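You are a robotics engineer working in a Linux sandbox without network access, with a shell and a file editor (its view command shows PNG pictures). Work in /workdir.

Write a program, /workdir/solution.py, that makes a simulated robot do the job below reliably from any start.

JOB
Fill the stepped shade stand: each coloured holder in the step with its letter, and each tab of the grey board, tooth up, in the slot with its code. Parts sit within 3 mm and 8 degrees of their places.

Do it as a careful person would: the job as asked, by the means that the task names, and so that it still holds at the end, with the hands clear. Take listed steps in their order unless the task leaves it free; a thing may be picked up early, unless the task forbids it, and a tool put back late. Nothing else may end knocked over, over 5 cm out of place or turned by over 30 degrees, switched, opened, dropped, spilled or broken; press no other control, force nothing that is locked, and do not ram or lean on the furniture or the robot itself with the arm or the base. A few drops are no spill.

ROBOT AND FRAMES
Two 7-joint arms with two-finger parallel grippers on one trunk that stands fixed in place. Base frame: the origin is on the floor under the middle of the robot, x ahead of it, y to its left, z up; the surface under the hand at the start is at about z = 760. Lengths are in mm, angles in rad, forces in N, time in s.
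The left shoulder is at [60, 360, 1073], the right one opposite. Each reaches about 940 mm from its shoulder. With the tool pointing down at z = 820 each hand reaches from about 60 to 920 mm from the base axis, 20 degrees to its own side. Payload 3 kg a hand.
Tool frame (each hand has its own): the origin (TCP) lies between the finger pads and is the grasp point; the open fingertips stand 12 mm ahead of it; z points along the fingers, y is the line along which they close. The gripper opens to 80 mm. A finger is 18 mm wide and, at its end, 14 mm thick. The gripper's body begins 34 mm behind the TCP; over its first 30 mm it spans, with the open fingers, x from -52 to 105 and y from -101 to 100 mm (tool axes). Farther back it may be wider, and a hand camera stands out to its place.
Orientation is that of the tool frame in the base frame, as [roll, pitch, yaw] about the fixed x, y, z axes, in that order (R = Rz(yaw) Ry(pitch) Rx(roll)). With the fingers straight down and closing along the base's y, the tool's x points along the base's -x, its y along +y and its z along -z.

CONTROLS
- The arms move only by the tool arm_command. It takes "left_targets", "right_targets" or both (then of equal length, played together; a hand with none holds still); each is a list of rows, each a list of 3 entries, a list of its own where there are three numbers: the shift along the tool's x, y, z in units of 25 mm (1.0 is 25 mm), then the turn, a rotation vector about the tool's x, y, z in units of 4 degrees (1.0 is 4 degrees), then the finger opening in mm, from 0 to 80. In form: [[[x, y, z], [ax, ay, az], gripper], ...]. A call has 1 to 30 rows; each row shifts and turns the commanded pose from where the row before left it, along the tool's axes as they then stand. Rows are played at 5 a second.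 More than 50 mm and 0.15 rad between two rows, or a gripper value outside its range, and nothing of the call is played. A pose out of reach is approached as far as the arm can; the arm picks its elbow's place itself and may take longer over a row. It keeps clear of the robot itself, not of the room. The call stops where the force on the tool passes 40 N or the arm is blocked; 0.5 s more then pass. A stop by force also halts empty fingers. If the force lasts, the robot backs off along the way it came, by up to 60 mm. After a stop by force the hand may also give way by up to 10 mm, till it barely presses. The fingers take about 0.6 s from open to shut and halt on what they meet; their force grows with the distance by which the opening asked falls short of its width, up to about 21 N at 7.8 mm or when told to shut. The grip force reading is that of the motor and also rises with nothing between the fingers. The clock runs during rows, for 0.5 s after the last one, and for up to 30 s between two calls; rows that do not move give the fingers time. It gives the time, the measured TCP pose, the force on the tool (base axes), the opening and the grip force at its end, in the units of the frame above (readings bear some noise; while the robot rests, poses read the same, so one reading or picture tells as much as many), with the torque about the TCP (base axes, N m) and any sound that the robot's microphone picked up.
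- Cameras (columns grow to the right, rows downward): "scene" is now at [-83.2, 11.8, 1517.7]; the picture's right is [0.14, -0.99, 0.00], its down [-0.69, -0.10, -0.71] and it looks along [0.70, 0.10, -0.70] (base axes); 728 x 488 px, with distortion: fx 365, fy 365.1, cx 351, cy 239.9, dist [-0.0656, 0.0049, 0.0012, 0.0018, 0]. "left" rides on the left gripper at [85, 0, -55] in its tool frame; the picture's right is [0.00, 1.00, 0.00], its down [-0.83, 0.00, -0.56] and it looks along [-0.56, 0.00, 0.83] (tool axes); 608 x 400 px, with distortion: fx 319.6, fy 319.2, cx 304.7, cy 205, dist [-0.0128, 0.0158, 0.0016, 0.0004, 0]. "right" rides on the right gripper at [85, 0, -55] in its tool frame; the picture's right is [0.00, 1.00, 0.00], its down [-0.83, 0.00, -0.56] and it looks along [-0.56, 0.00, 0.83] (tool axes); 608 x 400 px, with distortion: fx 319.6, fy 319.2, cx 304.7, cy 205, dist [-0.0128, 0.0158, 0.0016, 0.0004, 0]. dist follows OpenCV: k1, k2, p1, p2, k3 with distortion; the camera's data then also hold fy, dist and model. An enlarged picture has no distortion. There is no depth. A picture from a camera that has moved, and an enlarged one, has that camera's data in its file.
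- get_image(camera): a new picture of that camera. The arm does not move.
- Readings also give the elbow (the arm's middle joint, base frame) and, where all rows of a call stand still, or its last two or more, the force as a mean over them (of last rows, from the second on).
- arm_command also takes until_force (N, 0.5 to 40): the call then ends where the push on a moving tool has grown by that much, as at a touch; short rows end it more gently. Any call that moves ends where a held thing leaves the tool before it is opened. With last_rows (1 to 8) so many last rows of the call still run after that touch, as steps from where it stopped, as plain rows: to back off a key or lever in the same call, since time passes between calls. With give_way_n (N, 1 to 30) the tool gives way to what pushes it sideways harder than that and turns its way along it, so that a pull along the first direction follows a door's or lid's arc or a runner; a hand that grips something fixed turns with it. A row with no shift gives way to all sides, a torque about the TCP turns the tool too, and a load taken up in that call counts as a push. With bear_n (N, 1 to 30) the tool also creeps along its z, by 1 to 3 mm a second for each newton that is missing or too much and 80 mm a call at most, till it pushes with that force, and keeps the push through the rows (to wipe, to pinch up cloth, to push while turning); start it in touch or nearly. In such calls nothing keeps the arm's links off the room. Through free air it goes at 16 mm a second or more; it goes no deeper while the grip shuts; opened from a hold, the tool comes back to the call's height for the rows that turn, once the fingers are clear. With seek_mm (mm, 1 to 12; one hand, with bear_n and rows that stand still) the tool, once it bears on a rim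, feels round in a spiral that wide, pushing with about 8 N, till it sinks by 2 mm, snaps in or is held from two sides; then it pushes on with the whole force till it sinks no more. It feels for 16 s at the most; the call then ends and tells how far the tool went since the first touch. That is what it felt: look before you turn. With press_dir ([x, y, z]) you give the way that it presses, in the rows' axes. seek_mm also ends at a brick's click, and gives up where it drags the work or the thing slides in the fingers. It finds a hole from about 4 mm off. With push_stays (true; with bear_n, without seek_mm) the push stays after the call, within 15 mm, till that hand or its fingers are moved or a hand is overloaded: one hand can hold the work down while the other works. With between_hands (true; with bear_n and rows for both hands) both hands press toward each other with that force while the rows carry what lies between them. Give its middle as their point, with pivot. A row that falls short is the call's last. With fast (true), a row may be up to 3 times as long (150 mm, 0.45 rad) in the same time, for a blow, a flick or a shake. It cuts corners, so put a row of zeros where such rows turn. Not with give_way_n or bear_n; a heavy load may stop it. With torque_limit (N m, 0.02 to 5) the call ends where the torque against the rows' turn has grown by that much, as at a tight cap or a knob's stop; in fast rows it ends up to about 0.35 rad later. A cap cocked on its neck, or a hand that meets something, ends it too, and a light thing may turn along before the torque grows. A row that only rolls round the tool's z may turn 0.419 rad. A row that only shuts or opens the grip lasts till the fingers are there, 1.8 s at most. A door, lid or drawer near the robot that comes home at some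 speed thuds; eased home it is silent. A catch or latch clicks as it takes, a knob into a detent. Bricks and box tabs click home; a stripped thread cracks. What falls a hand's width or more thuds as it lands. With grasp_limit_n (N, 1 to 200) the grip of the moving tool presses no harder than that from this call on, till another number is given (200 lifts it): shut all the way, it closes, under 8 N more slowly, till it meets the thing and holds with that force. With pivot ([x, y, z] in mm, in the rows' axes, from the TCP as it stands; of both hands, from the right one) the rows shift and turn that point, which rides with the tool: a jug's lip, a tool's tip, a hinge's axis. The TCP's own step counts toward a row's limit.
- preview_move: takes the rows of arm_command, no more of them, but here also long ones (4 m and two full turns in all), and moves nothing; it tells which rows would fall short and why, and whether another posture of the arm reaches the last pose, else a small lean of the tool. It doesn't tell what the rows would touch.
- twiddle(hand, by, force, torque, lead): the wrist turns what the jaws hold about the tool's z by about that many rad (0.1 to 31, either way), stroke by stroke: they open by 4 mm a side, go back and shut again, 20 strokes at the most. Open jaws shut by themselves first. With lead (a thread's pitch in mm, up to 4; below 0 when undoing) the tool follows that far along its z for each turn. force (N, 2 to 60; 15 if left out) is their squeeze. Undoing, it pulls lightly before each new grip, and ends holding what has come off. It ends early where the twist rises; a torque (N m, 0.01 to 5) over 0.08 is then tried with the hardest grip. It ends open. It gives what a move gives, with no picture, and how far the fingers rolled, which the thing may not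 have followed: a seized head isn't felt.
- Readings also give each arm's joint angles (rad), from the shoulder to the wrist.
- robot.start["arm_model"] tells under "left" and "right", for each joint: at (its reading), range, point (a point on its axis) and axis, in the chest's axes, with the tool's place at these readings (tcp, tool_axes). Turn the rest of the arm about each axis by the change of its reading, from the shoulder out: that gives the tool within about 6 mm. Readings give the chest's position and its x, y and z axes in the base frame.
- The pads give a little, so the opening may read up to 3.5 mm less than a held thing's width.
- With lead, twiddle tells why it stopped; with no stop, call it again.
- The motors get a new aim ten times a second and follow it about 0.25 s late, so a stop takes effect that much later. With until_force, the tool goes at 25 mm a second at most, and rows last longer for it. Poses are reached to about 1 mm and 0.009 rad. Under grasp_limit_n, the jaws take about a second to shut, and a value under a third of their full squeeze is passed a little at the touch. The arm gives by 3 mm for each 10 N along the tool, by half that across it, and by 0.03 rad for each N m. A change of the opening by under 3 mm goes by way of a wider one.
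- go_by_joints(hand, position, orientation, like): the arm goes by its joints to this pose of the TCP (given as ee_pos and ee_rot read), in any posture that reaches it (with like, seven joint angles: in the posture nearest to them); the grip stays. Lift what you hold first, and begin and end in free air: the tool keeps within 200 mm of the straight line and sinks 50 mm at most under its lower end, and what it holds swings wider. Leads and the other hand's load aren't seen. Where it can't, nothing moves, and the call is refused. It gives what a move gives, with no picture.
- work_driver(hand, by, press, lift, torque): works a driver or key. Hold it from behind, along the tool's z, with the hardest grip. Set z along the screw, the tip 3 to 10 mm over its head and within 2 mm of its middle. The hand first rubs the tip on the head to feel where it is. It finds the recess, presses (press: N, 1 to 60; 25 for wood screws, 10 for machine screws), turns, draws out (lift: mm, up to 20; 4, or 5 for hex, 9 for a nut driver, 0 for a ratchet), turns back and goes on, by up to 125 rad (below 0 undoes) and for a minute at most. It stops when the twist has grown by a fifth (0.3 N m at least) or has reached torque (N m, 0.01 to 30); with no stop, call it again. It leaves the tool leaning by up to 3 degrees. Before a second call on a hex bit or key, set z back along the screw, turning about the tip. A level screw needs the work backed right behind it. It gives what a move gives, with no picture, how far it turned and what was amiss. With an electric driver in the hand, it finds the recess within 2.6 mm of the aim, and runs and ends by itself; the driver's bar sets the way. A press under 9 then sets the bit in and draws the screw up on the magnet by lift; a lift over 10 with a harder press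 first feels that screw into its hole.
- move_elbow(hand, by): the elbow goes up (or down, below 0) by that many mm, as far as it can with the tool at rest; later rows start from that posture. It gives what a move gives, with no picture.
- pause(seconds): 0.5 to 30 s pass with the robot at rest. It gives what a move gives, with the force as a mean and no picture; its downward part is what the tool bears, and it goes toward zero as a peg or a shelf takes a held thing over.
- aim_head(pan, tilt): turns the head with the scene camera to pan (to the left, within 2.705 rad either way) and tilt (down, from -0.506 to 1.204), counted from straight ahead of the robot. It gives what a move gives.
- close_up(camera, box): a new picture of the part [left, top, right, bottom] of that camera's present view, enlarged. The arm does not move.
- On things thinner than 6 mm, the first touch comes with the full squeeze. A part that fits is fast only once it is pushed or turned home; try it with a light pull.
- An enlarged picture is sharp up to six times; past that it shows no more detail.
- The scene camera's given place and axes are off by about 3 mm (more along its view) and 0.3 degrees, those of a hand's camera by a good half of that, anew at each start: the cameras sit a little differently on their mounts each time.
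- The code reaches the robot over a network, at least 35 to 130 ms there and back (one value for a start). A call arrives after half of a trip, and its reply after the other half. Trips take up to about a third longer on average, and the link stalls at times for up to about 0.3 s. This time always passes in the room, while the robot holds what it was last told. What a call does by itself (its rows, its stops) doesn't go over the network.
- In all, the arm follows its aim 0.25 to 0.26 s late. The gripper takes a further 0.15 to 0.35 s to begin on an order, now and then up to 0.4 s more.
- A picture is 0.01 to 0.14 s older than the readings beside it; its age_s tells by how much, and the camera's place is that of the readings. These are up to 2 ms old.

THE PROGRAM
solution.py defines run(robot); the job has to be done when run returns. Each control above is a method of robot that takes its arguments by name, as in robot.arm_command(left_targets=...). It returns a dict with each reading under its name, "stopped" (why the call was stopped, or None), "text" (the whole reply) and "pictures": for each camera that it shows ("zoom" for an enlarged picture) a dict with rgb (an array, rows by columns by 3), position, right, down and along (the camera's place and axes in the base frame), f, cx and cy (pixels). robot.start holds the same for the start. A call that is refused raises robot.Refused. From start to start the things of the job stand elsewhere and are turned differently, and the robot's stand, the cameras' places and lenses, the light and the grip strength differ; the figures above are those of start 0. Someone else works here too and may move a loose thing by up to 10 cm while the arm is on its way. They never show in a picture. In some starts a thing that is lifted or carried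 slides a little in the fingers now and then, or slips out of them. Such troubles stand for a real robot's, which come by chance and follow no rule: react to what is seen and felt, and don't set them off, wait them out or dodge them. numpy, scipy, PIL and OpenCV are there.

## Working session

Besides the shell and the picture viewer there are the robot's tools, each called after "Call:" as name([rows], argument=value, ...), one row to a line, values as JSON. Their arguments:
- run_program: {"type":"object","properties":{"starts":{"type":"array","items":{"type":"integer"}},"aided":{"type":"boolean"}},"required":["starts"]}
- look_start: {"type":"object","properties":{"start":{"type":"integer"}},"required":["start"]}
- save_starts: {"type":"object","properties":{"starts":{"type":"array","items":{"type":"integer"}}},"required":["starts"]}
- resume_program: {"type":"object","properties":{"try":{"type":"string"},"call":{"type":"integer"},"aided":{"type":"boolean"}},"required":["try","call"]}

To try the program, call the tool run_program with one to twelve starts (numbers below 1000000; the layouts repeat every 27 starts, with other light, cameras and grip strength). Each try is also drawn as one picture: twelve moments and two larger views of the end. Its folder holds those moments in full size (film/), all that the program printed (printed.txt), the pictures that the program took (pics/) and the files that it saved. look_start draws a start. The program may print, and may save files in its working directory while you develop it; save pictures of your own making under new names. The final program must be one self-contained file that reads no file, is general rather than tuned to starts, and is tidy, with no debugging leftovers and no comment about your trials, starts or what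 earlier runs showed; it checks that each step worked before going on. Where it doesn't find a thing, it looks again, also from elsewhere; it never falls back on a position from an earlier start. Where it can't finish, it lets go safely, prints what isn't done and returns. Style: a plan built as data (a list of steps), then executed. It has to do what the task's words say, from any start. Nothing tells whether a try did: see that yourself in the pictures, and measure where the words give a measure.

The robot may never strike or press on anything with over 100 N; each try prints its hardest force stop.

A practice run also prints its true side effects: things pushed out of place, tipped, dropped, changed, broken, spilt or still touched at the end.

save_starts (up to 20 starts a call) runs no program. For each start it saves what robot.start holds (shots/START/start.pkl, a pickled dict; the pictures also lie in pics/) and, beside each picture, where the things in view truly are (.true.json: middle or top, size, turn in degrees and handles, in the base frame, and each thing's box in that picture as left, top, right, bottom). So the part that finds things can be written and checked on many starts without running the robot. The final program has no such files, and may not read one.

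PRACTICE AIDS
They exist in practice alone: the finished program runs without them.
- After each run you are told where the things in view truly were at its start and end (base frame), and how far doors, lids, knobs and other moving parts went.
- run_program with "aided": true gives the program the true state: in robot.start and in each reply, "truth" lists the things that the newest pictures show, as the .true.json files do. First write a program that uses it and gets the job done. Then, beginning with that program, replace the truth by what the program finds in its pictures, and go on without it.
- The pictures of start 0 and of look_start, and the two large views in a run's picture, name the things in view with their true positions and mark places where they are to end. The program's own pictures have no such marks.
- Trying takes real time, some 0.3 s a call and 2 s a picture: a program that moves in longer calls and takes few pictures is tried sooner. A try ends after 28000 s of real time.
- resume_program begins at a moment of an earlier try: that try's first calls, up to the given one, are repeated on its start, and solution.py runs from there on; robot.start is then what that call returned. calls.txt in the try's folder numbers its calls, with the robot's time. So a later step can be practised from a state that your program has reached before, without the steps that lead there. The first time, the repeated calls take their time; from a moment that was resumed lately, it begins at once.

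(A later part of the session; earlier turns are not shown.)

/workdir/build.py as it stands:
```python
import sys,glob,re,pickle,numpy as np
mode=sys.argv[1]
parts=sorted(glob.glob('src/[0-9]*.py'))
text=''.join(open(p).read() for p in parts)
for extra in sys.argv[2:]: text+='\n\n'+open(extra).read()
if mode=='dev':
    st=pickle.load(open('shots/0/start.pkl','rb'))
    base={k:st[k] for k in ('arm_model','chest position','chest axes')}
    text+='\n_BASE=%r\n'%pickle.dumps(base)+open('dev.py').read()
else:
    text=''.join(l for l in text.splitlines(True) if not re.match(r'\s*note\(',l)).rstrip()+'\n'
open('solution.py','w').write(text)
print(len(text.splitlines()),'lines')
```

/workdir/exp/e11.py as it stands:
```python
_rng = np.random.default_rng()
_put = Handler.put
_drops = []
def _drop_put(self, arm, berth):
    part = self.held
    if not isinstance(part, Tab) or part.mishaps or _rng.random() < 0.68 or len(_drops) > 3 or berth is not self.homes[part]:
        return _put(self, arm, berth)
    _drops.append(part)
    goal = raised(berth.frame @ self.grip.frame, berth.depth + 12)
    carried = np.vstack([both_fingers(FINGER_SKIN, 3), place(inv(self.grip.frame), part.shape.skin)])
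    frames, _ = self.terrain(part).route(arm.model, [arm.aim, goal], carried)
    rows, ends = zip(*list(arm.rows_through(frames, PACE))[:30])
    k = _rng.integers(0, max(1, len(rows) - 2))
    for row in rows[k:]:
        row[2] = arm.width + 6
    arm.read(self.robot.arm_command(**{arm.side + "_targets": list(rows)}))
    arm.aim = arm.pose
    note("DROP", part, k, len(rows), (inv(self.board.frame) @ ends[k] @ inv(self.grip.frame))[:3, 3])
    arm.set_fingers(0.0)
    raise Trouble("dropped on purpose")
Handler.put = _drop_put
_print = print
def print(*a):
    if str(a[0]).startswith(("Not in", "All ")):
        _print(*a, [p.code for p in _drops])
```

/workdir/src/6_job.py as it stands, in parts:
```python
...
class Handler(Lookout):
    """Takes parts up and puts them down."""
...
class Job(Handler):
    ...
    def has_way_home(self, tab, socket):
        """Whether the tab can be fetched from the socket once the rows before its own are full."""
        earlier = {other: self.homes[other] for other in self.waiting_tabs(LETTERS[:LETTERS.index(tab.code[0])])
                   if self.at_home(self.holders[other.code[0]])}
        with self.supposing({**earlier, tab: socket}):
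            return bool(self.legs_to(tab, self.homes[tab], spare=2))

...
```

```bash
cd /workdir; sed -i 's/spare=2))/spare=1))/' src/6_job.py; sed -i 's/len(_drops) > 3/len(_drops) > 2/' exp/e11.py; cat >> exp/e11.py <<'EOF'
VAIN_SEARCH = 6
_bring = Handler.bring
def _b(self, part, berth):
    try:
        _bring(self, part, berth)
    except Trouble as t:
        if "no hand has room" in str(t): part.mishaps += 4
        raise
Handler.bring = _b
EOF
python3 build.py dev exp/e11.py; python3 -c "import solution"
```

```text
2462 lines
```

Call:
run_program(starts=[0,2,3,5,8,11,14,16,19,22], aided=true)

```text
start 0: the program ran to its end; ended at 1107 s after 538 calls; force stops 1, the hardest at 40 N; side effects: none; picture: runs/036_start0/film.png
truly, at the start (base frame, mm): sample tab middle [648.0, 252.0, 794.0], turned -90.0 degrees; sample tab middle [700.0, 286.0, 794.0], turned -90.0 degrees; sample tab middle [648.0, 2.0, 794.0], turned -90.0 degrees; sample tab middle [700.0, -32.0, 794.0], turned -90.0 degrees; tab holder middle [636.0, -125.0, 772.0], turned -14.0 degrees; sample tab middle [648.0, -66.0, 794.0], turned -90.0 degrees; sample tab middle [700.0, 218.0, 794.0], turned -90.0 degrees; sample tab middle [700.0, -66.0, 794.0], turned -90.0 degrees; sample tab middle [648.0, 286.0, 794.0], turned -90.0 degrees; tab holder middle [560.0, 320.0, 777.0], turned 135.0 degrees; sample tab middle [700.0, 2.0, 794.0], turned -90.0 degrees; sample tab middle [648.0, -32.0, 794.0], turned -90.0 degrees; sample tab middle [648.0, 218.0, 794.0], turned -90.0 degrees; sample tab middle [700.0, 252.0, 794.0], turned -90.0 degrees; tab holder middle [565.0, 110.0, 778.0], turned -90.0 degrees; pink flask lid middle [688.0, -243.0,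 975.0], turned -90.0 degrees
truly, at the end (base frame, mm): sample tab middle [640.0, 148.0, 814.0], turned -90.0 degrees; sample tab middle [640.0, 123.0, 814.0], turned 90.0 degrees; sample tab middle [639.0, 98.0, 814.0], turned -90.0 degrees; sample tab middle [744.0, -10.0, 766.0], turned 144.0 degrees; tab holder middle [634.0, 110.0, 788.0], turned -90.0 degrees; sample tab middle [678.0, 147.0, 825.0], turned -90.0 degrees; sample tab middle [679.0, 122.0, 825.0], turned -90.0 degrees; sample tab middle [678.0, 97.0, 825.0], turned -90.0 degrees; sample tab middle [679.0, 72.0, 825.0], turned -90.0 degrees; tab holder middle [672.0, 110.0, 799.0], turned -90.0 degrees; sample tab middle [716.0, 147.0, 836.0], turned -90.0 degrees; sample tab middle [716.0, 122.0, 836.0], turned -90.0 degrees; sample tab middle [716.0, 97.0, 836.0], turned -90.0 degrees; sample tab middle [716.0, 72.0, 836.0], turned -90.0 degrees; tab holder middle [710.0, 110.0, 810.0], turned -90.0 degrees; pink flask lid middle [688.0, -243.0, 975.0], turned -90.0 degrees
truly, parts that move: lamp head turns from 0 (shut) to 35 (open) degrees: -0 at the start, -0 to -0 on the way, -0 at the end; lamp button slides from 0 (shut) to 3 (open) mm: -0 at the start, -0 to -0 on the way, -0 at the end; powder jar lid turns from 0 (shut) to 170 (open) degrees: 128 at the start, 128 to 128 on the way, 128 at the end; tweezers slide lock slides from 0 (shut) to 80 (open) mm: 0 at the start, 0 to 0 on the way, 0 at the end
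Not in place: tab A4 ['A4', 'A2', 'B2']

start 2: the program ran to its end; ended at 1117 s after 619 calls; force stops 0; side effects: none; picture: runs/036_start2/film.png
truly, at the start (base frame, mm): sample tab middle [698.0, 152.0, 794.0], turned -90.0 degrees; sample tab middle [750.0, 186.0, 794.0], turned -90.0 degrees; sample tab middle [698.0, -98.0, 794.0], turned -90.0 degrees; sample tab middle [750.0, -132.0, 794.0], turned -90.0 degrees; tab holder middle [619.0, -159.0, 778.0], turned -105.0 degrees; sample tab middle [698.0, -166.0, 794.0], turned -90.0 degrees; sample tab middle [750.0, 118.0, 794.0], turned -90.0 degrees; sample tab middle [750.0, -166.0, 794.0], turned -90.0 degrees; sample tab middle [698.0, 186.0, 794.0], turned -90.0 degrees; tab holder middle [645.0, 235.0, 776.0], turned 74.0 degrees; sample tab middle [750.0, -98.0, 794.0], turned -90.0 degrees; sample tab middle [698.0, -132.0, 794.0], turned -90.0 degrees; sample tab middle [698.0, 118.0, 794.0], turned -90.0 degrees; sample tab middle [750.0, 152.0, 794.0], turned -90.0 degrees; tab holder middle [595.0, 44.0, 778.0], turned -94.0 degrees; pink flask lid middle [738.0, -343.0, 975.0], turned -90.0 degrees
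truly, at the end (base frame, mm): sample tab middle [690.0, 47.0, 814.0], turned -90.0 degrees; sample tab middle [690.0, 23.0, 814.0], turned -90.0 degrees; sample tab middle [699.0, -36.0, 781.0], turned 179.0 degrees; sample tab middle [690.0, -27.0, 814.0], turned -90.0 degrees; tab holder middle [684.0, 10.0, 788.0], turned -90.0 degrees; sample tab middle [728.0, 47.0, 825.0], turned -90.0 degrees; sample tab middle [728.0, 22.0, 825.0], turned -90.0 degrees; sample tab middle [728.0, -3.0, 825.0], turned -90.0 degrees; sample tab middle [728.0, -28.0, 825.0], turned 90.0 degrees; tab holder middle [722.0, 10.0, 799.0], turned -90.0 degrees; sample tab middle [766.0, 47.0, 836.0], turned -90.0 degrees; sample tab middle [766.0, 23.0, 836.0], turned -90.0 degrees; sample tab middle [766.0, -2.0, 836.0], turned -90.0 degrees; sample tab middle [766.0, -27.0, 836.0], turned -90.0 degrees; tab holder middle [760.0, 10.0, 810.0], turned -90.0 degrees; pink flask lid middle [738.0, -343.0, 975.0], turned -90.0 degrees
truly, parts that move: lamp head turns from 0 (shut) to 35 (open) degrees: -0 at the start, -0 to -0 on the way, -0 at the end; lamp button slides from 0 (shut) to 3 (open) mm: -0 at the start, -0 to -0 on the way, -0 at the end; powder jar lid turns from 0 (shut) to 170 (open) degrees: 128 at the start, 128 to 128 on the way, 128 at the end; tweezers slide lock slides from 0 (shut) to 80 (open) mm: 0 at the start, 0 to 0 on the way, 0 at the end; locking tweezers leaf turns from 0 (shut) to 4 (open) degrees: 4.5 at the start, 4.5 to 4.5 on the way, 4.5 at the end
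Not in place: tab A3 ['A3', 'B4']

start 3: the program ran to its end; ended at 1580 s after 831 calls; force stops 1, the hardest at 40 N; side effects: none; picture: runs/036_start3/film.png
truly, at the start (base frame, mm): sample tab middle [648.0, 152.0, 794.0], turned -90.0 degrees; sample tab middle [700.0, 186.0, 794.0], turned -90.0 degrees; sample tab middle [648.0, -98.0, 794.0], turned -90.0 degrees; sample tab middle [700.0, -132.0, 794.0], turned -90.0 degrees; tab holder middle [569.0, -280.0, 772.0], turned 38.0 degrees; sample tab middle [648.0, -166.0, 794.0], turned -90.0 degrees; sample tab middle [700.0, 118.0, 794.0], turned -90.0 degrees; sample tab middle [700.0, -166.0, 794.0], turned -90.0 degrees; sample tab middle [648.0, 186.0, 794.0], turned -90.0 degrees; tab holder middle [556.0, 240.0, 776.0], turned -105.0 degrees; sample tab middle [700.0, -98.0, 794.0], turned -90.0 degrees; sample tab middle [648.0, -132.0, 794.0], turned -90.0 degrees; sample tab middle [648.0, 118.0, 794.0], turned -90.0 degrees; sample tab middle [700.0, 152.0, 794.0], turned -90.0 degrees; tab holder middle [560.0, -114.0, 778.0], turned -148.0 degrees; pink flask lid middle [688.0, -343.0, 975.0], turned -90.0 degrees
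truly, at the end (base frame, mm): sample tab middle [642.0, 45.0, 814.0], turned -91.0 degrees; sample tab middle [642.0, 20.0, 814.0], turned -91.0 degrees; sample tab middle [642.0, -5.0, 814.0], turned -91.0 degrees; sample tab middle [641.0, -30.0, 814.0], turned -90.0 degrees; tab holder middle [636.0, 7.0, 788.0], turned -91.0 degrees; sample tab middle [680.0, 44.0, 825.0], turned -91.0 degrees; sample tab middle [695.0, 16.0, 811.0], turned -90.0 degrees; sample tab middle [679.0, -6.0, 825.0], turned -91.0 degrees; sample tab middle [679.0, -31.0, 825.0], turned -89.0 degrees; tab holder middle [674.0, 7.0, 799.0], turned -91.0 degrees; sample tab middle [718.0, 44.0, 836.0], turned -90.0 degrees; sample tab middle [718.0, 20.0, 836.0], turned -90.0 degrees; sample tab middle [718.0, -5.0, 836.0], turned -90.0 degrees; sample tab middle [718.0, -30.0, 836.0], turned -91.0 degrees; tab holder middle [712.0, 7.0, 810.0], turned -90.0 degrees; pink flask lid middle [688.0, -343.0, 975.0], turned -90.0 degrees
truly, parts that move: lamp head turns from 0 (shut) to 35 (open) degrees: -0 at the start, -0 to -0 on the way, -0 at the end; lamp button slides from 0 (shut) to 3 (open) mm: -0 at the start, -0 to -0 on the way, -0 at the end; powder jar lid turns from 0 (shut) to 170 (open) degrees: 128 at the start, 128 to 128 on the way, 128 at the end; tweezers slide lock slides from 0 (shut) to 80 (open) mm: 0 at the start, 0 to 0 on the way, 0 at the end; locking tweezers leaf turns from 0 (shut) to 4 (open) degrees: 4.5 at the start, 2.2 to 4.5 on the way, 4.5 at the end
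Not in place: tab B2 ['B2', 'B4', 'C1']

start 5: the program ran to its end; ended at 1348 s after 622 calls; force stops 0; side effects: none; picture: runs/036_start5/film.png
truly, at the start (base frame, mm): sample tab middle [748.0, 252.0, 794.0], turned -90.0 degrees; sample tab middle [800.0, 286.0, 794.0], turned -90.0 degrees; sample tab middle [748.0, 2.0, 794.0], turned -90.0 degrees; sample tab middle [800.0, -32.0, 794.0], turned -90.0 degrees; tab holder middle [691.0, -62.0, 778.0], turned -72.0 degrees; sample tab middle [748.0, -66.0, 794.0], turned -90.0 degrees; sample tab middle [800.0, 218.0, 794.0], turned -90.0 degrees; sample tab middle [800.0, -66.0, 794.0], turned -90.0 degrees; sample tab middle [748.0, 286.0, 794.0], turned -90.0 degrees; tab holder middle [694.0, 332.0, 776.0], turned 110.0 degrees; sample tab middle [800.0, 2.0, 794.0], turned -90.0 degrees; sample tab middle [748.0, -32.0, 794.0], turned -90.0 degrees; sample tab middle [748.0, 218.0, 794.0], turned -90.0 degrees; sample tab middle [800.0, 252.0, 794.0], turned -90.0 degrees; tab holder middle [653.0, 65.0, 778.0], turned -139.0 degrees; pink flask lid middle [788.0, -243.0, 975.0], turned -90.0 degrees
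truly, at the end (base frame, mm): sample tab middle [759.0, 223.0, 769.0], turned -1.0 degrees; sample tab middle [740.0, 123.0, 814.0], turned -90.0 degrees; sample tab middle [740.0, 98.0, 814.0], turned -90.0 degrees; sample tab middle [741.0, 73.0, 814.0], turned 90.0 degrees; tab holder middle [734.0, 110.0, 788.0], turned -90.0 degrees; sample tab middle [808.0, -22.0, 771.0], turned 146.0 degrees; sample tab middle [778.0, 123.0, 825.0], turned -90.0 degrees; sample tab middle [778.0, 98.0, 825.0], turned -90.0 degrees; sample tab middle [778.0, 73.0, 825.0], turned -90.0 degrees; tab holder middle [772.0, 111.0, 799.0], turned -90.0 degrees; sample tab middle [816.0, 148.0, 836.0], turned -90.0 degrees; sample tab middle [816.0, 123.0, 836.0], turned -90.0 degrees; sample tab middle [816.0, 98.0, 836.0], turned -90.0 degrees; sample tab middle [816.0, 73.0, 836.0], turned -90.0 degrees; tab holder middle [810.0, 110.0, 810.0], turned -90.0 degrees
truly, parts that move: lamp head turns from 0 (shut) to 35 (open) degrees: -0 at the start, -0 to -0 on the way, -0 at the end; lamp button slides from 0 (shut) to 3 (open) mm: -0 at the start, -0 to -0 on the way, -0 at the end; powder jar lid turns from 0 (shut) to 170 (open) degrees: 128 at the start, 128 to 128 on the way, 128 at the end; tweezers slide lock slides from 0 (shut) to 80 (open) mm: 0 at the start, 0 to 0 on the way, 0 at the end
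Not in place: tab A1, tab B1 ['A4', 'A1', 'B1']

start 8: the program ran to its end; ended at 1362 s after 763 calls; force stops 0; side effects: none; picture: runs/036_start8/film.png
truly, at the start (base frame, mm): sample tab middle [648.0, 52.0, 794.0], turned -90.0 degrees; sample tab middle [700.0, 86.0, 794.0], turned -90.0 degrees; sample tab middle [648.0, -198.0, 794.0], turned -90.0 degrees; sample tab middle [700.0, -232.0, 794.0], turned -90.0 degrees; tab holder middle [554.0, -160.0, 778.0], turned -80.0 degrees; sample tab middle [648.0, -266.0, 794.0], turned -90.0 degrees; sample tab middle [700.0, 18.0, 794.0], turned -90.0 degrees; sample tab middle [700.0, -266.0, 794.0], turned -90.0 degrees; sample tab middle [648.0, 86.0, 794.0], turned -90.0 degrees; tab holder middle [719.0, 218.0, 772.0], turned 92.0 degrees; sample tab middle [700.0, -198.0, 794.0], turned -90.0 degrees; sample tab middle [648.0, -232.0, 794.0], turned -90.0 degrees; sample tab middle [648.0, 18.0, 794.0], turned -90.0 degrees; sample tab middle [700.0, 52.0, 794.0], turned -90.0 degrees; tab holder middle [757.0, -15.0, 775.0], turned 88.0 degrees; lamp head middle [723.0, 340.0, 1257.0], turned to -0.0 degrees (shut 0.0, open 35.0)
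truly, at the end (base frame, mm): sample tab middle [640.0, -52.0, 814.0], turned -90.0 degrees; sample tab middle [640.0, -77.0, 814.0], turned -90.0 degrees; sample tab middle [640.0, -102.0, 814.0], turned -90.0 degrees; sample tab middle [639.0, -127.0, 814.0], turned -90.0 degrees; tab holder middle [634.0, -90.0, 788.0], turned -90.0 degrees; sample tab middle [711.0, -170.0, 771.0], turned -169.0 degrees; sample tab middle [678.0, -78.0, 825.0], turned -90.0 degrees; sample tab middle [678.0, -103.0, 825.0], turned 90.0 degrees; sample tab middle [678.0, -128.0, 825.0], turned -90.0 degrees; tab holder middle [672.0, -90.0, 799.0], turned -90.0 degrees; sample tab middle [715.0, -53.0, 836.0], turned 90.0 degrees; sample tab middle [715.0, -78.0, 836.0], turned -90.0 degrees; sample tab middle [715.0, -102.0, 836.0], turned -90.0 degrees; sample tab middle [716.0, -127.0, 836.0], turned -90.0 degrees; tab holder middle [710.0, -90.0, 810.0], turned -90.0 degrees; pink flask lid middle [688.0, -443.0, 975.0], turned -90.0 degrees
truly, parts that move: lamp head turns from 0 (shut) to 35 (open) degrees: -0 at the start, -0 to -0 on the way, -0 at the end; powder jar lid turns from 0 (shut) to 170 (open) degrees: 128 at the start, 128 to 128 on the way, 128 at the end; tweezers slide lock slides from 0 (shut) to 80 (open) mm: 0 at the start, 0 to 0 on the way, 0 at the end; locking tweezers leaf turns from 0 (shut) to 4 (open) degrees: 4.5 at the start, 4.5 to 4.5 on the way, 4.5 at the end
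Not in place: tab B1 ['B3', 'B1', 'C1']

start 11: the program ran to its end; ended at 1289 s after 678 calls; force stops 0; side effects: none; picture: runs/036_start11/film.png
truly, at the start (base frame, mm): sample tab middle [698.0, 202.0, 794.0], turned -90.0 degrees; sample tab middle [750.0, 236.0, 794.0], turned -90.0 degrees; sample tab middle [698.0, -48.0, 794.0], turned -90.0 degrees; sample tab middle [750.0, -82.0, 794.0], turned -90.0 degrees; tab holder middle [724.0, -213.0, 772.0], turned -8.0 degrees; sample tab middle [698.0, -116.0, 794.0], turned -90.0 degrees; sample tab middle [750.0, 168.0, 794.0], turned -90.0 degrees; sample tab middle [750.0, -116.0, 794.0], turned -90.0 degrees; sample tab middle [698.0, 236.0, 794.0], turned -90.0 degrees; tab holder middle [768.0, 311.0, 772.0], turned 159.0 degrees; sample tab middle [750.0, -48.0, 794.0], turned -90.0 degrees; sample tab middle [698.0, -82.0, 794.0], turned -90.0 degrees; sample tab middle [698.0, 168.0, 794.0], turned -90.0 degrees; sample tab middle [750.0, 202.0, 794.0], turned -90.0 degrees; tab holder middle [653.0, 279.0, 772.0], turned 4.0 degrees; pink flask lid middle [738.0, -293.0, 975.0], turned -90.0 degrees
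truly, at the end (base frame, mm): sample tab middle [694.0, 104.0, 814.0], turned 88.0 degrees; sample tab middle [693.0, 79.0, 814.0], turned -92.0 degrees; sample tab middle [733.0, -8.0, 769.0], turned -89.0 degrees; sample tab middle [692.0, 29.0, 814.0], turned -92.0 degrees; tab holder middle [687.0, 67.0, 788.0], turned -92.0 degrees; sample tab middle [733.0, 102.0, 825.0], turned -92.0 degrees; sample tab middle [732.0, 77.0, 825.0], turned -92.0 degrees; sample tab middle [731.0, 53.0, 825.0], turned -92.0 degrees; sample tab middle [730.0, 28.0, 825.0], turned -92.0 degrees; tab holder middle [725.0, 65.0, 799.0], turned -92.0 degrees; sample tab middle [770.0, 101.0, 836.0], turned -92.0 degrees; sample tab middle [769.0, 76.0, 836.0], turned -92.0 degrees; sample tab middle [769.0, 51.0, 836.0], turned -92.0 degrees; sample tab middle [768.0, 26.0, 836.0], turned -92.0 degrees; tab holder middle [763.0, 64.0, 810.0], turned -92.0 degrees; pink flask lid middle [738.0, -293.0, 975.0], turned -90.0 degrees
truly, parts that move: lamp head turns from 0 (shut) to 35 (open) degrees: -0 at the start, -0 to -0 on the way, -0 at the end; lamp button slides from 0 (shut) to 3 (open) mm: -0 at the start, -0 to -0 on the way, -0 at the end; powder jar lid turns from 0 (shut) to 170 (open) degrees: 128 at the start, 128 to 128 on the way, 128 at the end; tweezers slide lock slides from 0 (shut) to 80 (open) mm: 0 at the start, 0 to 0 on the way, 0 at the end
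Not in place: tab A3 ['A1', 'A3', 'B4']

start 14: the program ran to its end; ended at 972 s after 534 calls; force stops 0; side effects: none; picture: runs/036_start14/film.png
truly, at the start (base frame, mm): sample tab middle [748.0, 252.0, 794.0], turned -90.0 degrees; sample tab middle [800.0, 286.0, 794.0], turned -90.0 degrees; sample tab middle [748.0, 2.0, 794.0], turned -90.0 degrees; sample tab middle [800.0, -32.0, 794.0], turned -90.0 degrees; tab holder middle [666.0, -121.0, 776.0], turned 69.0 degrees; sample tab middle [748.0, -66.0, 794.0], turned -90.0 degrees; sample tab middle [800.0, 218.0, 794.0], turned -90.0 degrees; sample tab middle [800.0, -66.0, 794.0], turned -90.0 degrees; sample tab middle [748.0, 286.0, 794.0], turned -90.0 degrees; tab holder middle [788.0, 419.0, 772.0], turned 24.0 degrees; sample tab middle [800.0, 2.0, 794.0], turned -90.0 degrees; sample tab middle [748.0, -32.0, 794.0], turned -90.0 degrees; sample tab middle [748.0, 218.0, 794.0], turned -90.0 degrees; sample tab middle [800.0, 252.0, 794.0], turned -90.0 degrees; tab holder middle [665.0, 110.0, 778.0], turned -90.0 degrees; lamp head middle [823.0, 540.0, 1257.0], turned to -0.0 degrees (shut 0.0, open 35.0)
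truly, at the end (base frame, mm): sample tab middle [779.0, 237.0, 769.0], turned -90.0 degrees; sample tab middle [740.0, 122.0, 814.0], turned -90.0 degrees; sample tab middle [740.0, 97.0, 814.0], turned -90.0 degrees; sample tab middle [740.0, 72.0, 814.0], turned -90.0 degrees; tab holder middle [734.0, 110.0, 788.0], turned -90.0 degrees; sample tab middle [778.0, 147.0, 825.0], turned -90.0 degrees; sample tab middle [778.0, 122.0, 825.0], turned 90.0 degrees; sample tab middle [778.0, 97.0, 825.0], turned -90.0 degrees; sample tab middle [778.0, 72.0, 825.0], turned -90.0 degrees; tab holder middle [772.0, 110.0, 799.0], turned -90.0 degrees; sample tab middle [816.0, 148.0, 836.0], turned -90.0 degrees; sample tab middle [816.0, 122.0, 836.0], turned -90.0 degrees; sample tab middle [815.0, 98.0, 836.0], turned -90.0 degrees; sample tab middle [816.0, 73.0, 836.0], turned -90.0 degrees; tab holder middle [810.0, 110.0, 810.0], turned -90.0 degrees
truly, parts that move: lamp head turns from 0 (shut) to 35 (open) degrees: -0 at the start, -0 to -0 on the way, -0 at the end; powder jar lid turns from 0 (shut) to 170 (open) degrees: 128 at the start, 128 to 128 on the way, 128 at the end; tweezers slide lock slides from 0 (shut) to 80 (open) mm: 0 at the start, 0 to 0 on the way, 0 at the end
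Not in place: tab A1 ['A4', 'A1', 'B2']

start 16: the program ran to its end; ended at 1224 s after 650 calls; force stops 0; side effects: none; picture: runs/036_start16/film.png
truly, at the start (base frame, mm): sample tab middle [748.0, 252.0, 794.0], turned -90.0 degrees; sample tab middle [800.0, 286.0, 794.0], turned -90.0 degrees; sample tab middle [748.0, 2.0, 794.0], turned -90.0 degrees; sample tab middle [800.0, -32.0, 794.0], turned -90.0 degrees; tab holder middle [673.0, -68.0, 778.0], turned 158.0 degrees; sample tab middle [748.0, -66.0, 794.0], turned -90.0 degrees; sample tab middle [800.0, 218.0, 794.0], turned -90.0 degrees; sample tab middle [800.0, -66.0, 794.0], turned -90.0 degrees; sample tab middle [748.0, 286.0, 794.0], turned -90.0 degrees; tab holder middle [641.0, 279.0, 778.0], turned 79.0 degrees; sample tab middle [800.0, 2.0, 794.0], turned -90.0 degrees; sample tab middle [748.0, -32.0, 794.0], turned -90.0 degrees; sample tab middle [748.0, 218.0, 794.0], turned -90.0 degrees; sample tab middle [800.0, 252.0, 794.0], turned -90.0 degrees; tab holder middle [737.0, -157.0, 772.0], turned -8.0 degrees; pink flask lid middle [788.0, -243.0, 975.0], turned -90.0 degrees
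truly, at the end (base frame, mm): sample tab middle [740.0, 147.0, 814.0], turned -90.0 degrees; sample tab middle [740.0, 122.0, 814.0], turned -90.0 degrees; sample tab middle [740.0, 97.0, 814.0], turned -90.0 degrees; sample tab middle [740.0, 73.0, 814.0], turned -90.0 degrees; tab holder middle [734.0, 110.0, 788.0], turned -90.0 degrees; sample tab middle [778.0, 148.0, 825.0], turned -90.0 degrees; sample tab middle [787.0, 122.0, 793.0], turned -9.0 degrees; sample tab middle [765.0, 35.0, 769.0], turned -92.0 degrees; sample tab middle [778.0, 73.0, 825.0], turned -90.0 degrees; tab holder middle [772.0, 110.0, 799.0], turned -90.0 degrees; sample tab middle [816.0, 147.0, 836.0], turned -90.0 degrees; sample tab middle [816.0, 122.0, 836.0], turned -90.0 degrees; sample tab middle [816.0, 97.0, 836.0], turned -90.0 degrees; sample tab middle [816.0, 72.0, 836.0], turned -90.0 degrees; tab holder middle [810.0, 110.0, 810.0], turned -90.0 degrees
truly, parts that move: lamp head turns from 0 (shut) to 35 (open) degrees: -0 at the start, -0 to -0 on the way, -0 at the end; lamp button slides from 0 (shut) to 3 (open) mm: -0 at the start, -0 to -0 on the way, -0 at the end; powder jar lid turns from 0 (shut) to 170 (open) degrees: 128 at the start, 128 to 128 on the way, 128 at the end; tweezers slide lock slides from 0 (shut) to 80 (open) mm: 0 at the start, 0 to 0 on the way, 0 at the end
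Not in place: tab B2, tab B3 ['B3', 'B1', 'B2']

start 19: the program ran to its end; ended at 1317 s after 582 calls; force stops 0; side effects: none; picture: runs/036_start19/film.png
truly, at the start (base frame, mm): sample tab middle [648.0, 102.0, 794.0], turned -90.0 degrees; sample tab middle [700.0, 136.0, 794.0], turned -90.0 degrees; sample tab middle [648.0, -148.0, 794.0], turned -90.0 degrees; sample tab middle [700.0, -182.0, 794.0], turned -90.0 degrees; tab holder middle [507.0, -221.0, 772.0], turned 99.0 degrees; sample tab middle [648.0, -216.0, 794.0], turned -90.0 degrees; sample tab middle [700.0, 68.0, 794.0], turned -90.0 degrees; sample tab middle [700.0, -216.0, 794.0], turned -90.0 degrees; sample tab middle [648.0, 136.0, 794.0], turned -90.0 degrees; tab holder middle [564.0, 130.0, 778.0], turned 165.0 degrees; sample tab middle [700.0, -148.0, 794.0], turned -90.0 degrees; sample tab middle [648.0, -182.0, 794.0], turned -90.0 degrees; sample tab middle [648.0, 68.0, 794.0], turned -90.0 degrees; sample tab middle [700.0, 102.0, 794.0], turned -90.0 degrees; tab holder middle [553.0, -65.0, 778.0], turned -153.0 degrees; lamp head middle [723.0, 390.0, 1257.0], turned to -0.0 degrees (shut 0.0, open 35.0)
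truly, at the end (base frame, mm): sample tab middle [640.0, -3.0, 814.0], turned -90.0 degrees; sample tab middle [640.0, -28.0, 814.0], turned -90.0 degrees; sample tab middle [640.0, -53.0, 814.0], turned -90.0 degrees; sample tab middle [640.0, -78.0, 814.0], turned -90.0 degrees; tab holder middle [634.0, -40.0, 788.0], turned -90.0 degrees; sample tab middle [679.0, -3.0, 825.0], turned -90.0 degrees; sample tab middle [678.0, -28.0, 825.0], turned -90.0 degrees; sample tab middle [711.0, -176.0, 769.0], turned 2.0 degrees; sample tab middle [678.0, -78.0, 825.0], turned -90.0 degrees; tab holder middle [672.0, -41.0, 799.0], turned -90.0 degrees; sample tab middle [716.0, -3.0, 836.0], turned -90.0 degrees; sample tab middle [716.0, -28.0, 836.0], turned -90.0 degrees; sample tab middle [716.0, -53.0, 836.0], turned -91.0 degrees; sample tab middle [716.0, -78.0, 836.0], turned -89.0 degrees; tab holder middle [710.0, -41.0, 810.0], turned -90.0 degrees; pink flask lid middle [688.0, -393.0, 975.0], turned -90.0 degrees
truly, parts that move: lamp head turns from 0 (shut) to 35 (open) degrees: -0 at the start, -0 to -0 on the way, -0 at the end; powder jar lid turns from 0 (shut) to 170 (open) degrees: 128 at the start, 128 to 128 on the way, 128 at the end; tweezers slide lock slides from 0 (shut) to 80 (open) mm: 0 at the start, 0 to 0 on the way, 0 at the end
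Not in place: tab B3 ['A3', 'B3', 'B2']

start 22: the program ran to its end; ended at 1608 s after 786 calls; force stops 0; side effects: none; picture: runs/036_start22/film.png
truly, at the start (base frame, mm): sample tab middle [698.0, 152.0, 794.0], turned -90.0 degrees; sample tab middle [750.0, 186.0, 794.0], turned -90.0 degrees; sample tab middle [698.0, -98.0, 794.0], turned -90.0 degrees; sample tab middle [750.0, -132.0, 794.0], turned -90.0 degrees; tab holder middle [582.0, -141.0, 777.0], turned -108.0 degrees; sample tab middle [698.0, -166.0, 794.0], turned -90.0 degrees; sample tab middle [750.0, 118.0, 794.0], turned -90.0 degrees; sample tab middle [750.0, -166.0, 794.0], turned -90.0 degrees; sample tab middle [698.0, 186.0, 794.0], turned -90.0 degrees; tab holder middle [650.0, 224.0, 777.0], turned 106.0 degrees; sample tab middle [750.0, -98.0, 794.0], turned -90.0 degrees; sample tab middle [698.0, -132.0, 794.0], turned -90.0 degrees; sample tab middle [698.0, 118.0, 794.0], turned -90.0 degrees; sample tab middle [750.0, 152.0, 794.0], turned -90.0 degrees; tab holder middle [615.0, 10.0, 778.0], turned -90.0 degrees; pink flask lid middle [738.0, -343.0, 975.0], turned -90.0 degrees
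truly, at the end (base frame, mm): sample tab middle [690.0, 48.0, 814.0], turned -90.0 degrees; sample tab middle [690.0, 23.0, 814.0], turned -90.0 degrees; sample tab middle [623.0, 11.0, 771.0], turned 0.0 degrees; sample tab middle [690.0, -27.0, 814.0], turned -90.0 degrees; tab holder middle [684.0, 10.0, 788.0], turned -90.0 degrees; sample tab middle [728.0, 47.0, 825.0], turned -90.0 degrees; sample tab middle [728.0, 22.0, 825.0], turned -90.0 degrees; sample tab middle [737.0, -1.0, 793.0], turned -109.0 degrees; sample tab middle [728.0, -28.0, 825.0], turned -90.0 degrees; tab holder middle [722.0, 10.0, 799.0], turned -90.0 degrees; sample tab middle [766.0, 48.0, 836.0], turned -90.0 degrees; sample tab middle [796.0, 85.0, 763.0], turned 2.0 degrees; sample tab middle [766.0, -2.0, 836.0], turned -90.0 degrees; sample tab middle [766.0, -27.0, 836.0], turned -90.0 degrees; tab holder middle [760.0, 10.0, 810.0], turned -90.0 degrees; pink flask lid middle [738.0, -343.0, 975.0], turned -90.0 degrees
truly, parts that move: lamp head turns from 0 (shut) to 35 (open) degrees: -0 at the start, -0 to -0 on the way, -0 at the end; lamp button slides from 0 (shut) to 3 (open) mm: -0 at the start, -0 to -0 on the way, -0 at the end; powder jar lid turns from 0 (shut) to 170 (open) degrees: 128 at the start, 128 to 128 on the way, 128 at the end; tweezers slide lock slides from 0 (shut) to 80 (open) mm: 0 at the start, 0 to 0 on the way, 0 at the end; locking tweezers leaf turns from 0 (shut) to 4 (open) degrees: 4.5 at the start, 4.5 to 4.5 on the way, 4.5 at the end
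Not in place: tab A3, tab B3, tab C2 ['A3', 'B3', 'C2']
```

```bash
cd /workdir && ls && wc -l src/* && cat build.py && ls runs | tail -30
```

```text
ba.py
build.py
cam005.npy
cam007.npy
dev.py
e1.py
e2.py
e3.py
e4.py
e5.py
e6.py
ed.py
exp
f1.txt
f2.txt
fake.py
g1.py
g2.py
g3.py
g4.py
geo.py
heights.npy
hm.py
hull.py
lg.py
lg2.py
lib0.py
mg.py
mk.py
mont.py
off.py
p.py
pics
pv.py
replay.py
runs
shots
slid.py
snap.py
snap2.py
solution.py
src
src_013b
src_016
src_018
src_020
src_021
src_023
src_026
src_034
st.py
start0
stops.py
t1.py
t10.py
t11.py
t12.py
t13.py
t14.py
t15.py
t16.py
t17.py
t18.py
t19.py
t2.py
t20.py
t21.py
t22.py
t23.py
t24.py
t25.py
t26.py
t27.py
t28.py
t29.py
t3.py
t30.py
t31.py
t32.py
t33.py
t34.py
t35.py
t36.py
t37.py
t38.py
t39.py
t4.py
t40.py
t41.py
t42.py
t43.py
t44.py
t45.py
t46.py
t47.py
t48.py
t49.py
t5.py
t50.py
t51.py
t52.py
t53.py
t54.py
t55.py
t56.py
t57.py
t58.py
t59.py
t6.py
t60.py
t61.py
t62.py
t63.py
t64.py
t65.py
t66.py
t67.py
t68.py
t69.py
t7.py
t70.py
t71.py
t72.py
t73.py
t74.py
t75.py
t76.py
t77.py
t78.py
t79.py
t8.py
t80.py
t81.py
t82.py
t83.py
t84.py
t85.py
t86.py
t9.py
tab.py
tabfind.py
tr.py
v
   315 src/1_parts.py
   659 src/2_vision.py
   194 src/3_arms.py
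   150 src/4_planning.py
   208 src/5_parts_handling.py
   858 src/6_job.py
  2384 total
import sys,glob,re,pickle,numpy as np
mode=sys.argv[1]
parts=sorted(glob.glob('src/[0-9]*.py'))
text=''.join(open(p).read() for p in parts)
for extra in sys.argv[2:]: text+='\n\n'+open(extra).read()
if mode=='dev':
    st=pickle.load(open('shots/0/start.pkl','rb'))
    base={k:st[k] for k in ('arm_model','chest position','chest axes')}
    text+='\n_BASE=%r\n'%pickle.dumps(base)+open('dev.py').read()
else:
    text=''.join(l for l in text.splitlines(True) if not re.match(r'\s*note\(',l)).rstrip()+'\n'
open('solution.py','w').write(text)
print(len(text.splitlines()),'lines')
033_start2000
033_start4008
034_start1089
034_start1116
034_start1201
034_start1202
034_start1203
034_start1204
034_start1205
034_start2000
034_start4008
034_start9015
035_start1
035_start10
035_start13
035_start17
035_start20
035_start23
035_start4
035_start7
036_start0
036_start11
036_start14
036_start16
036_start19
036_start2
036_start22
036_start3
036_start5
036_start8
```

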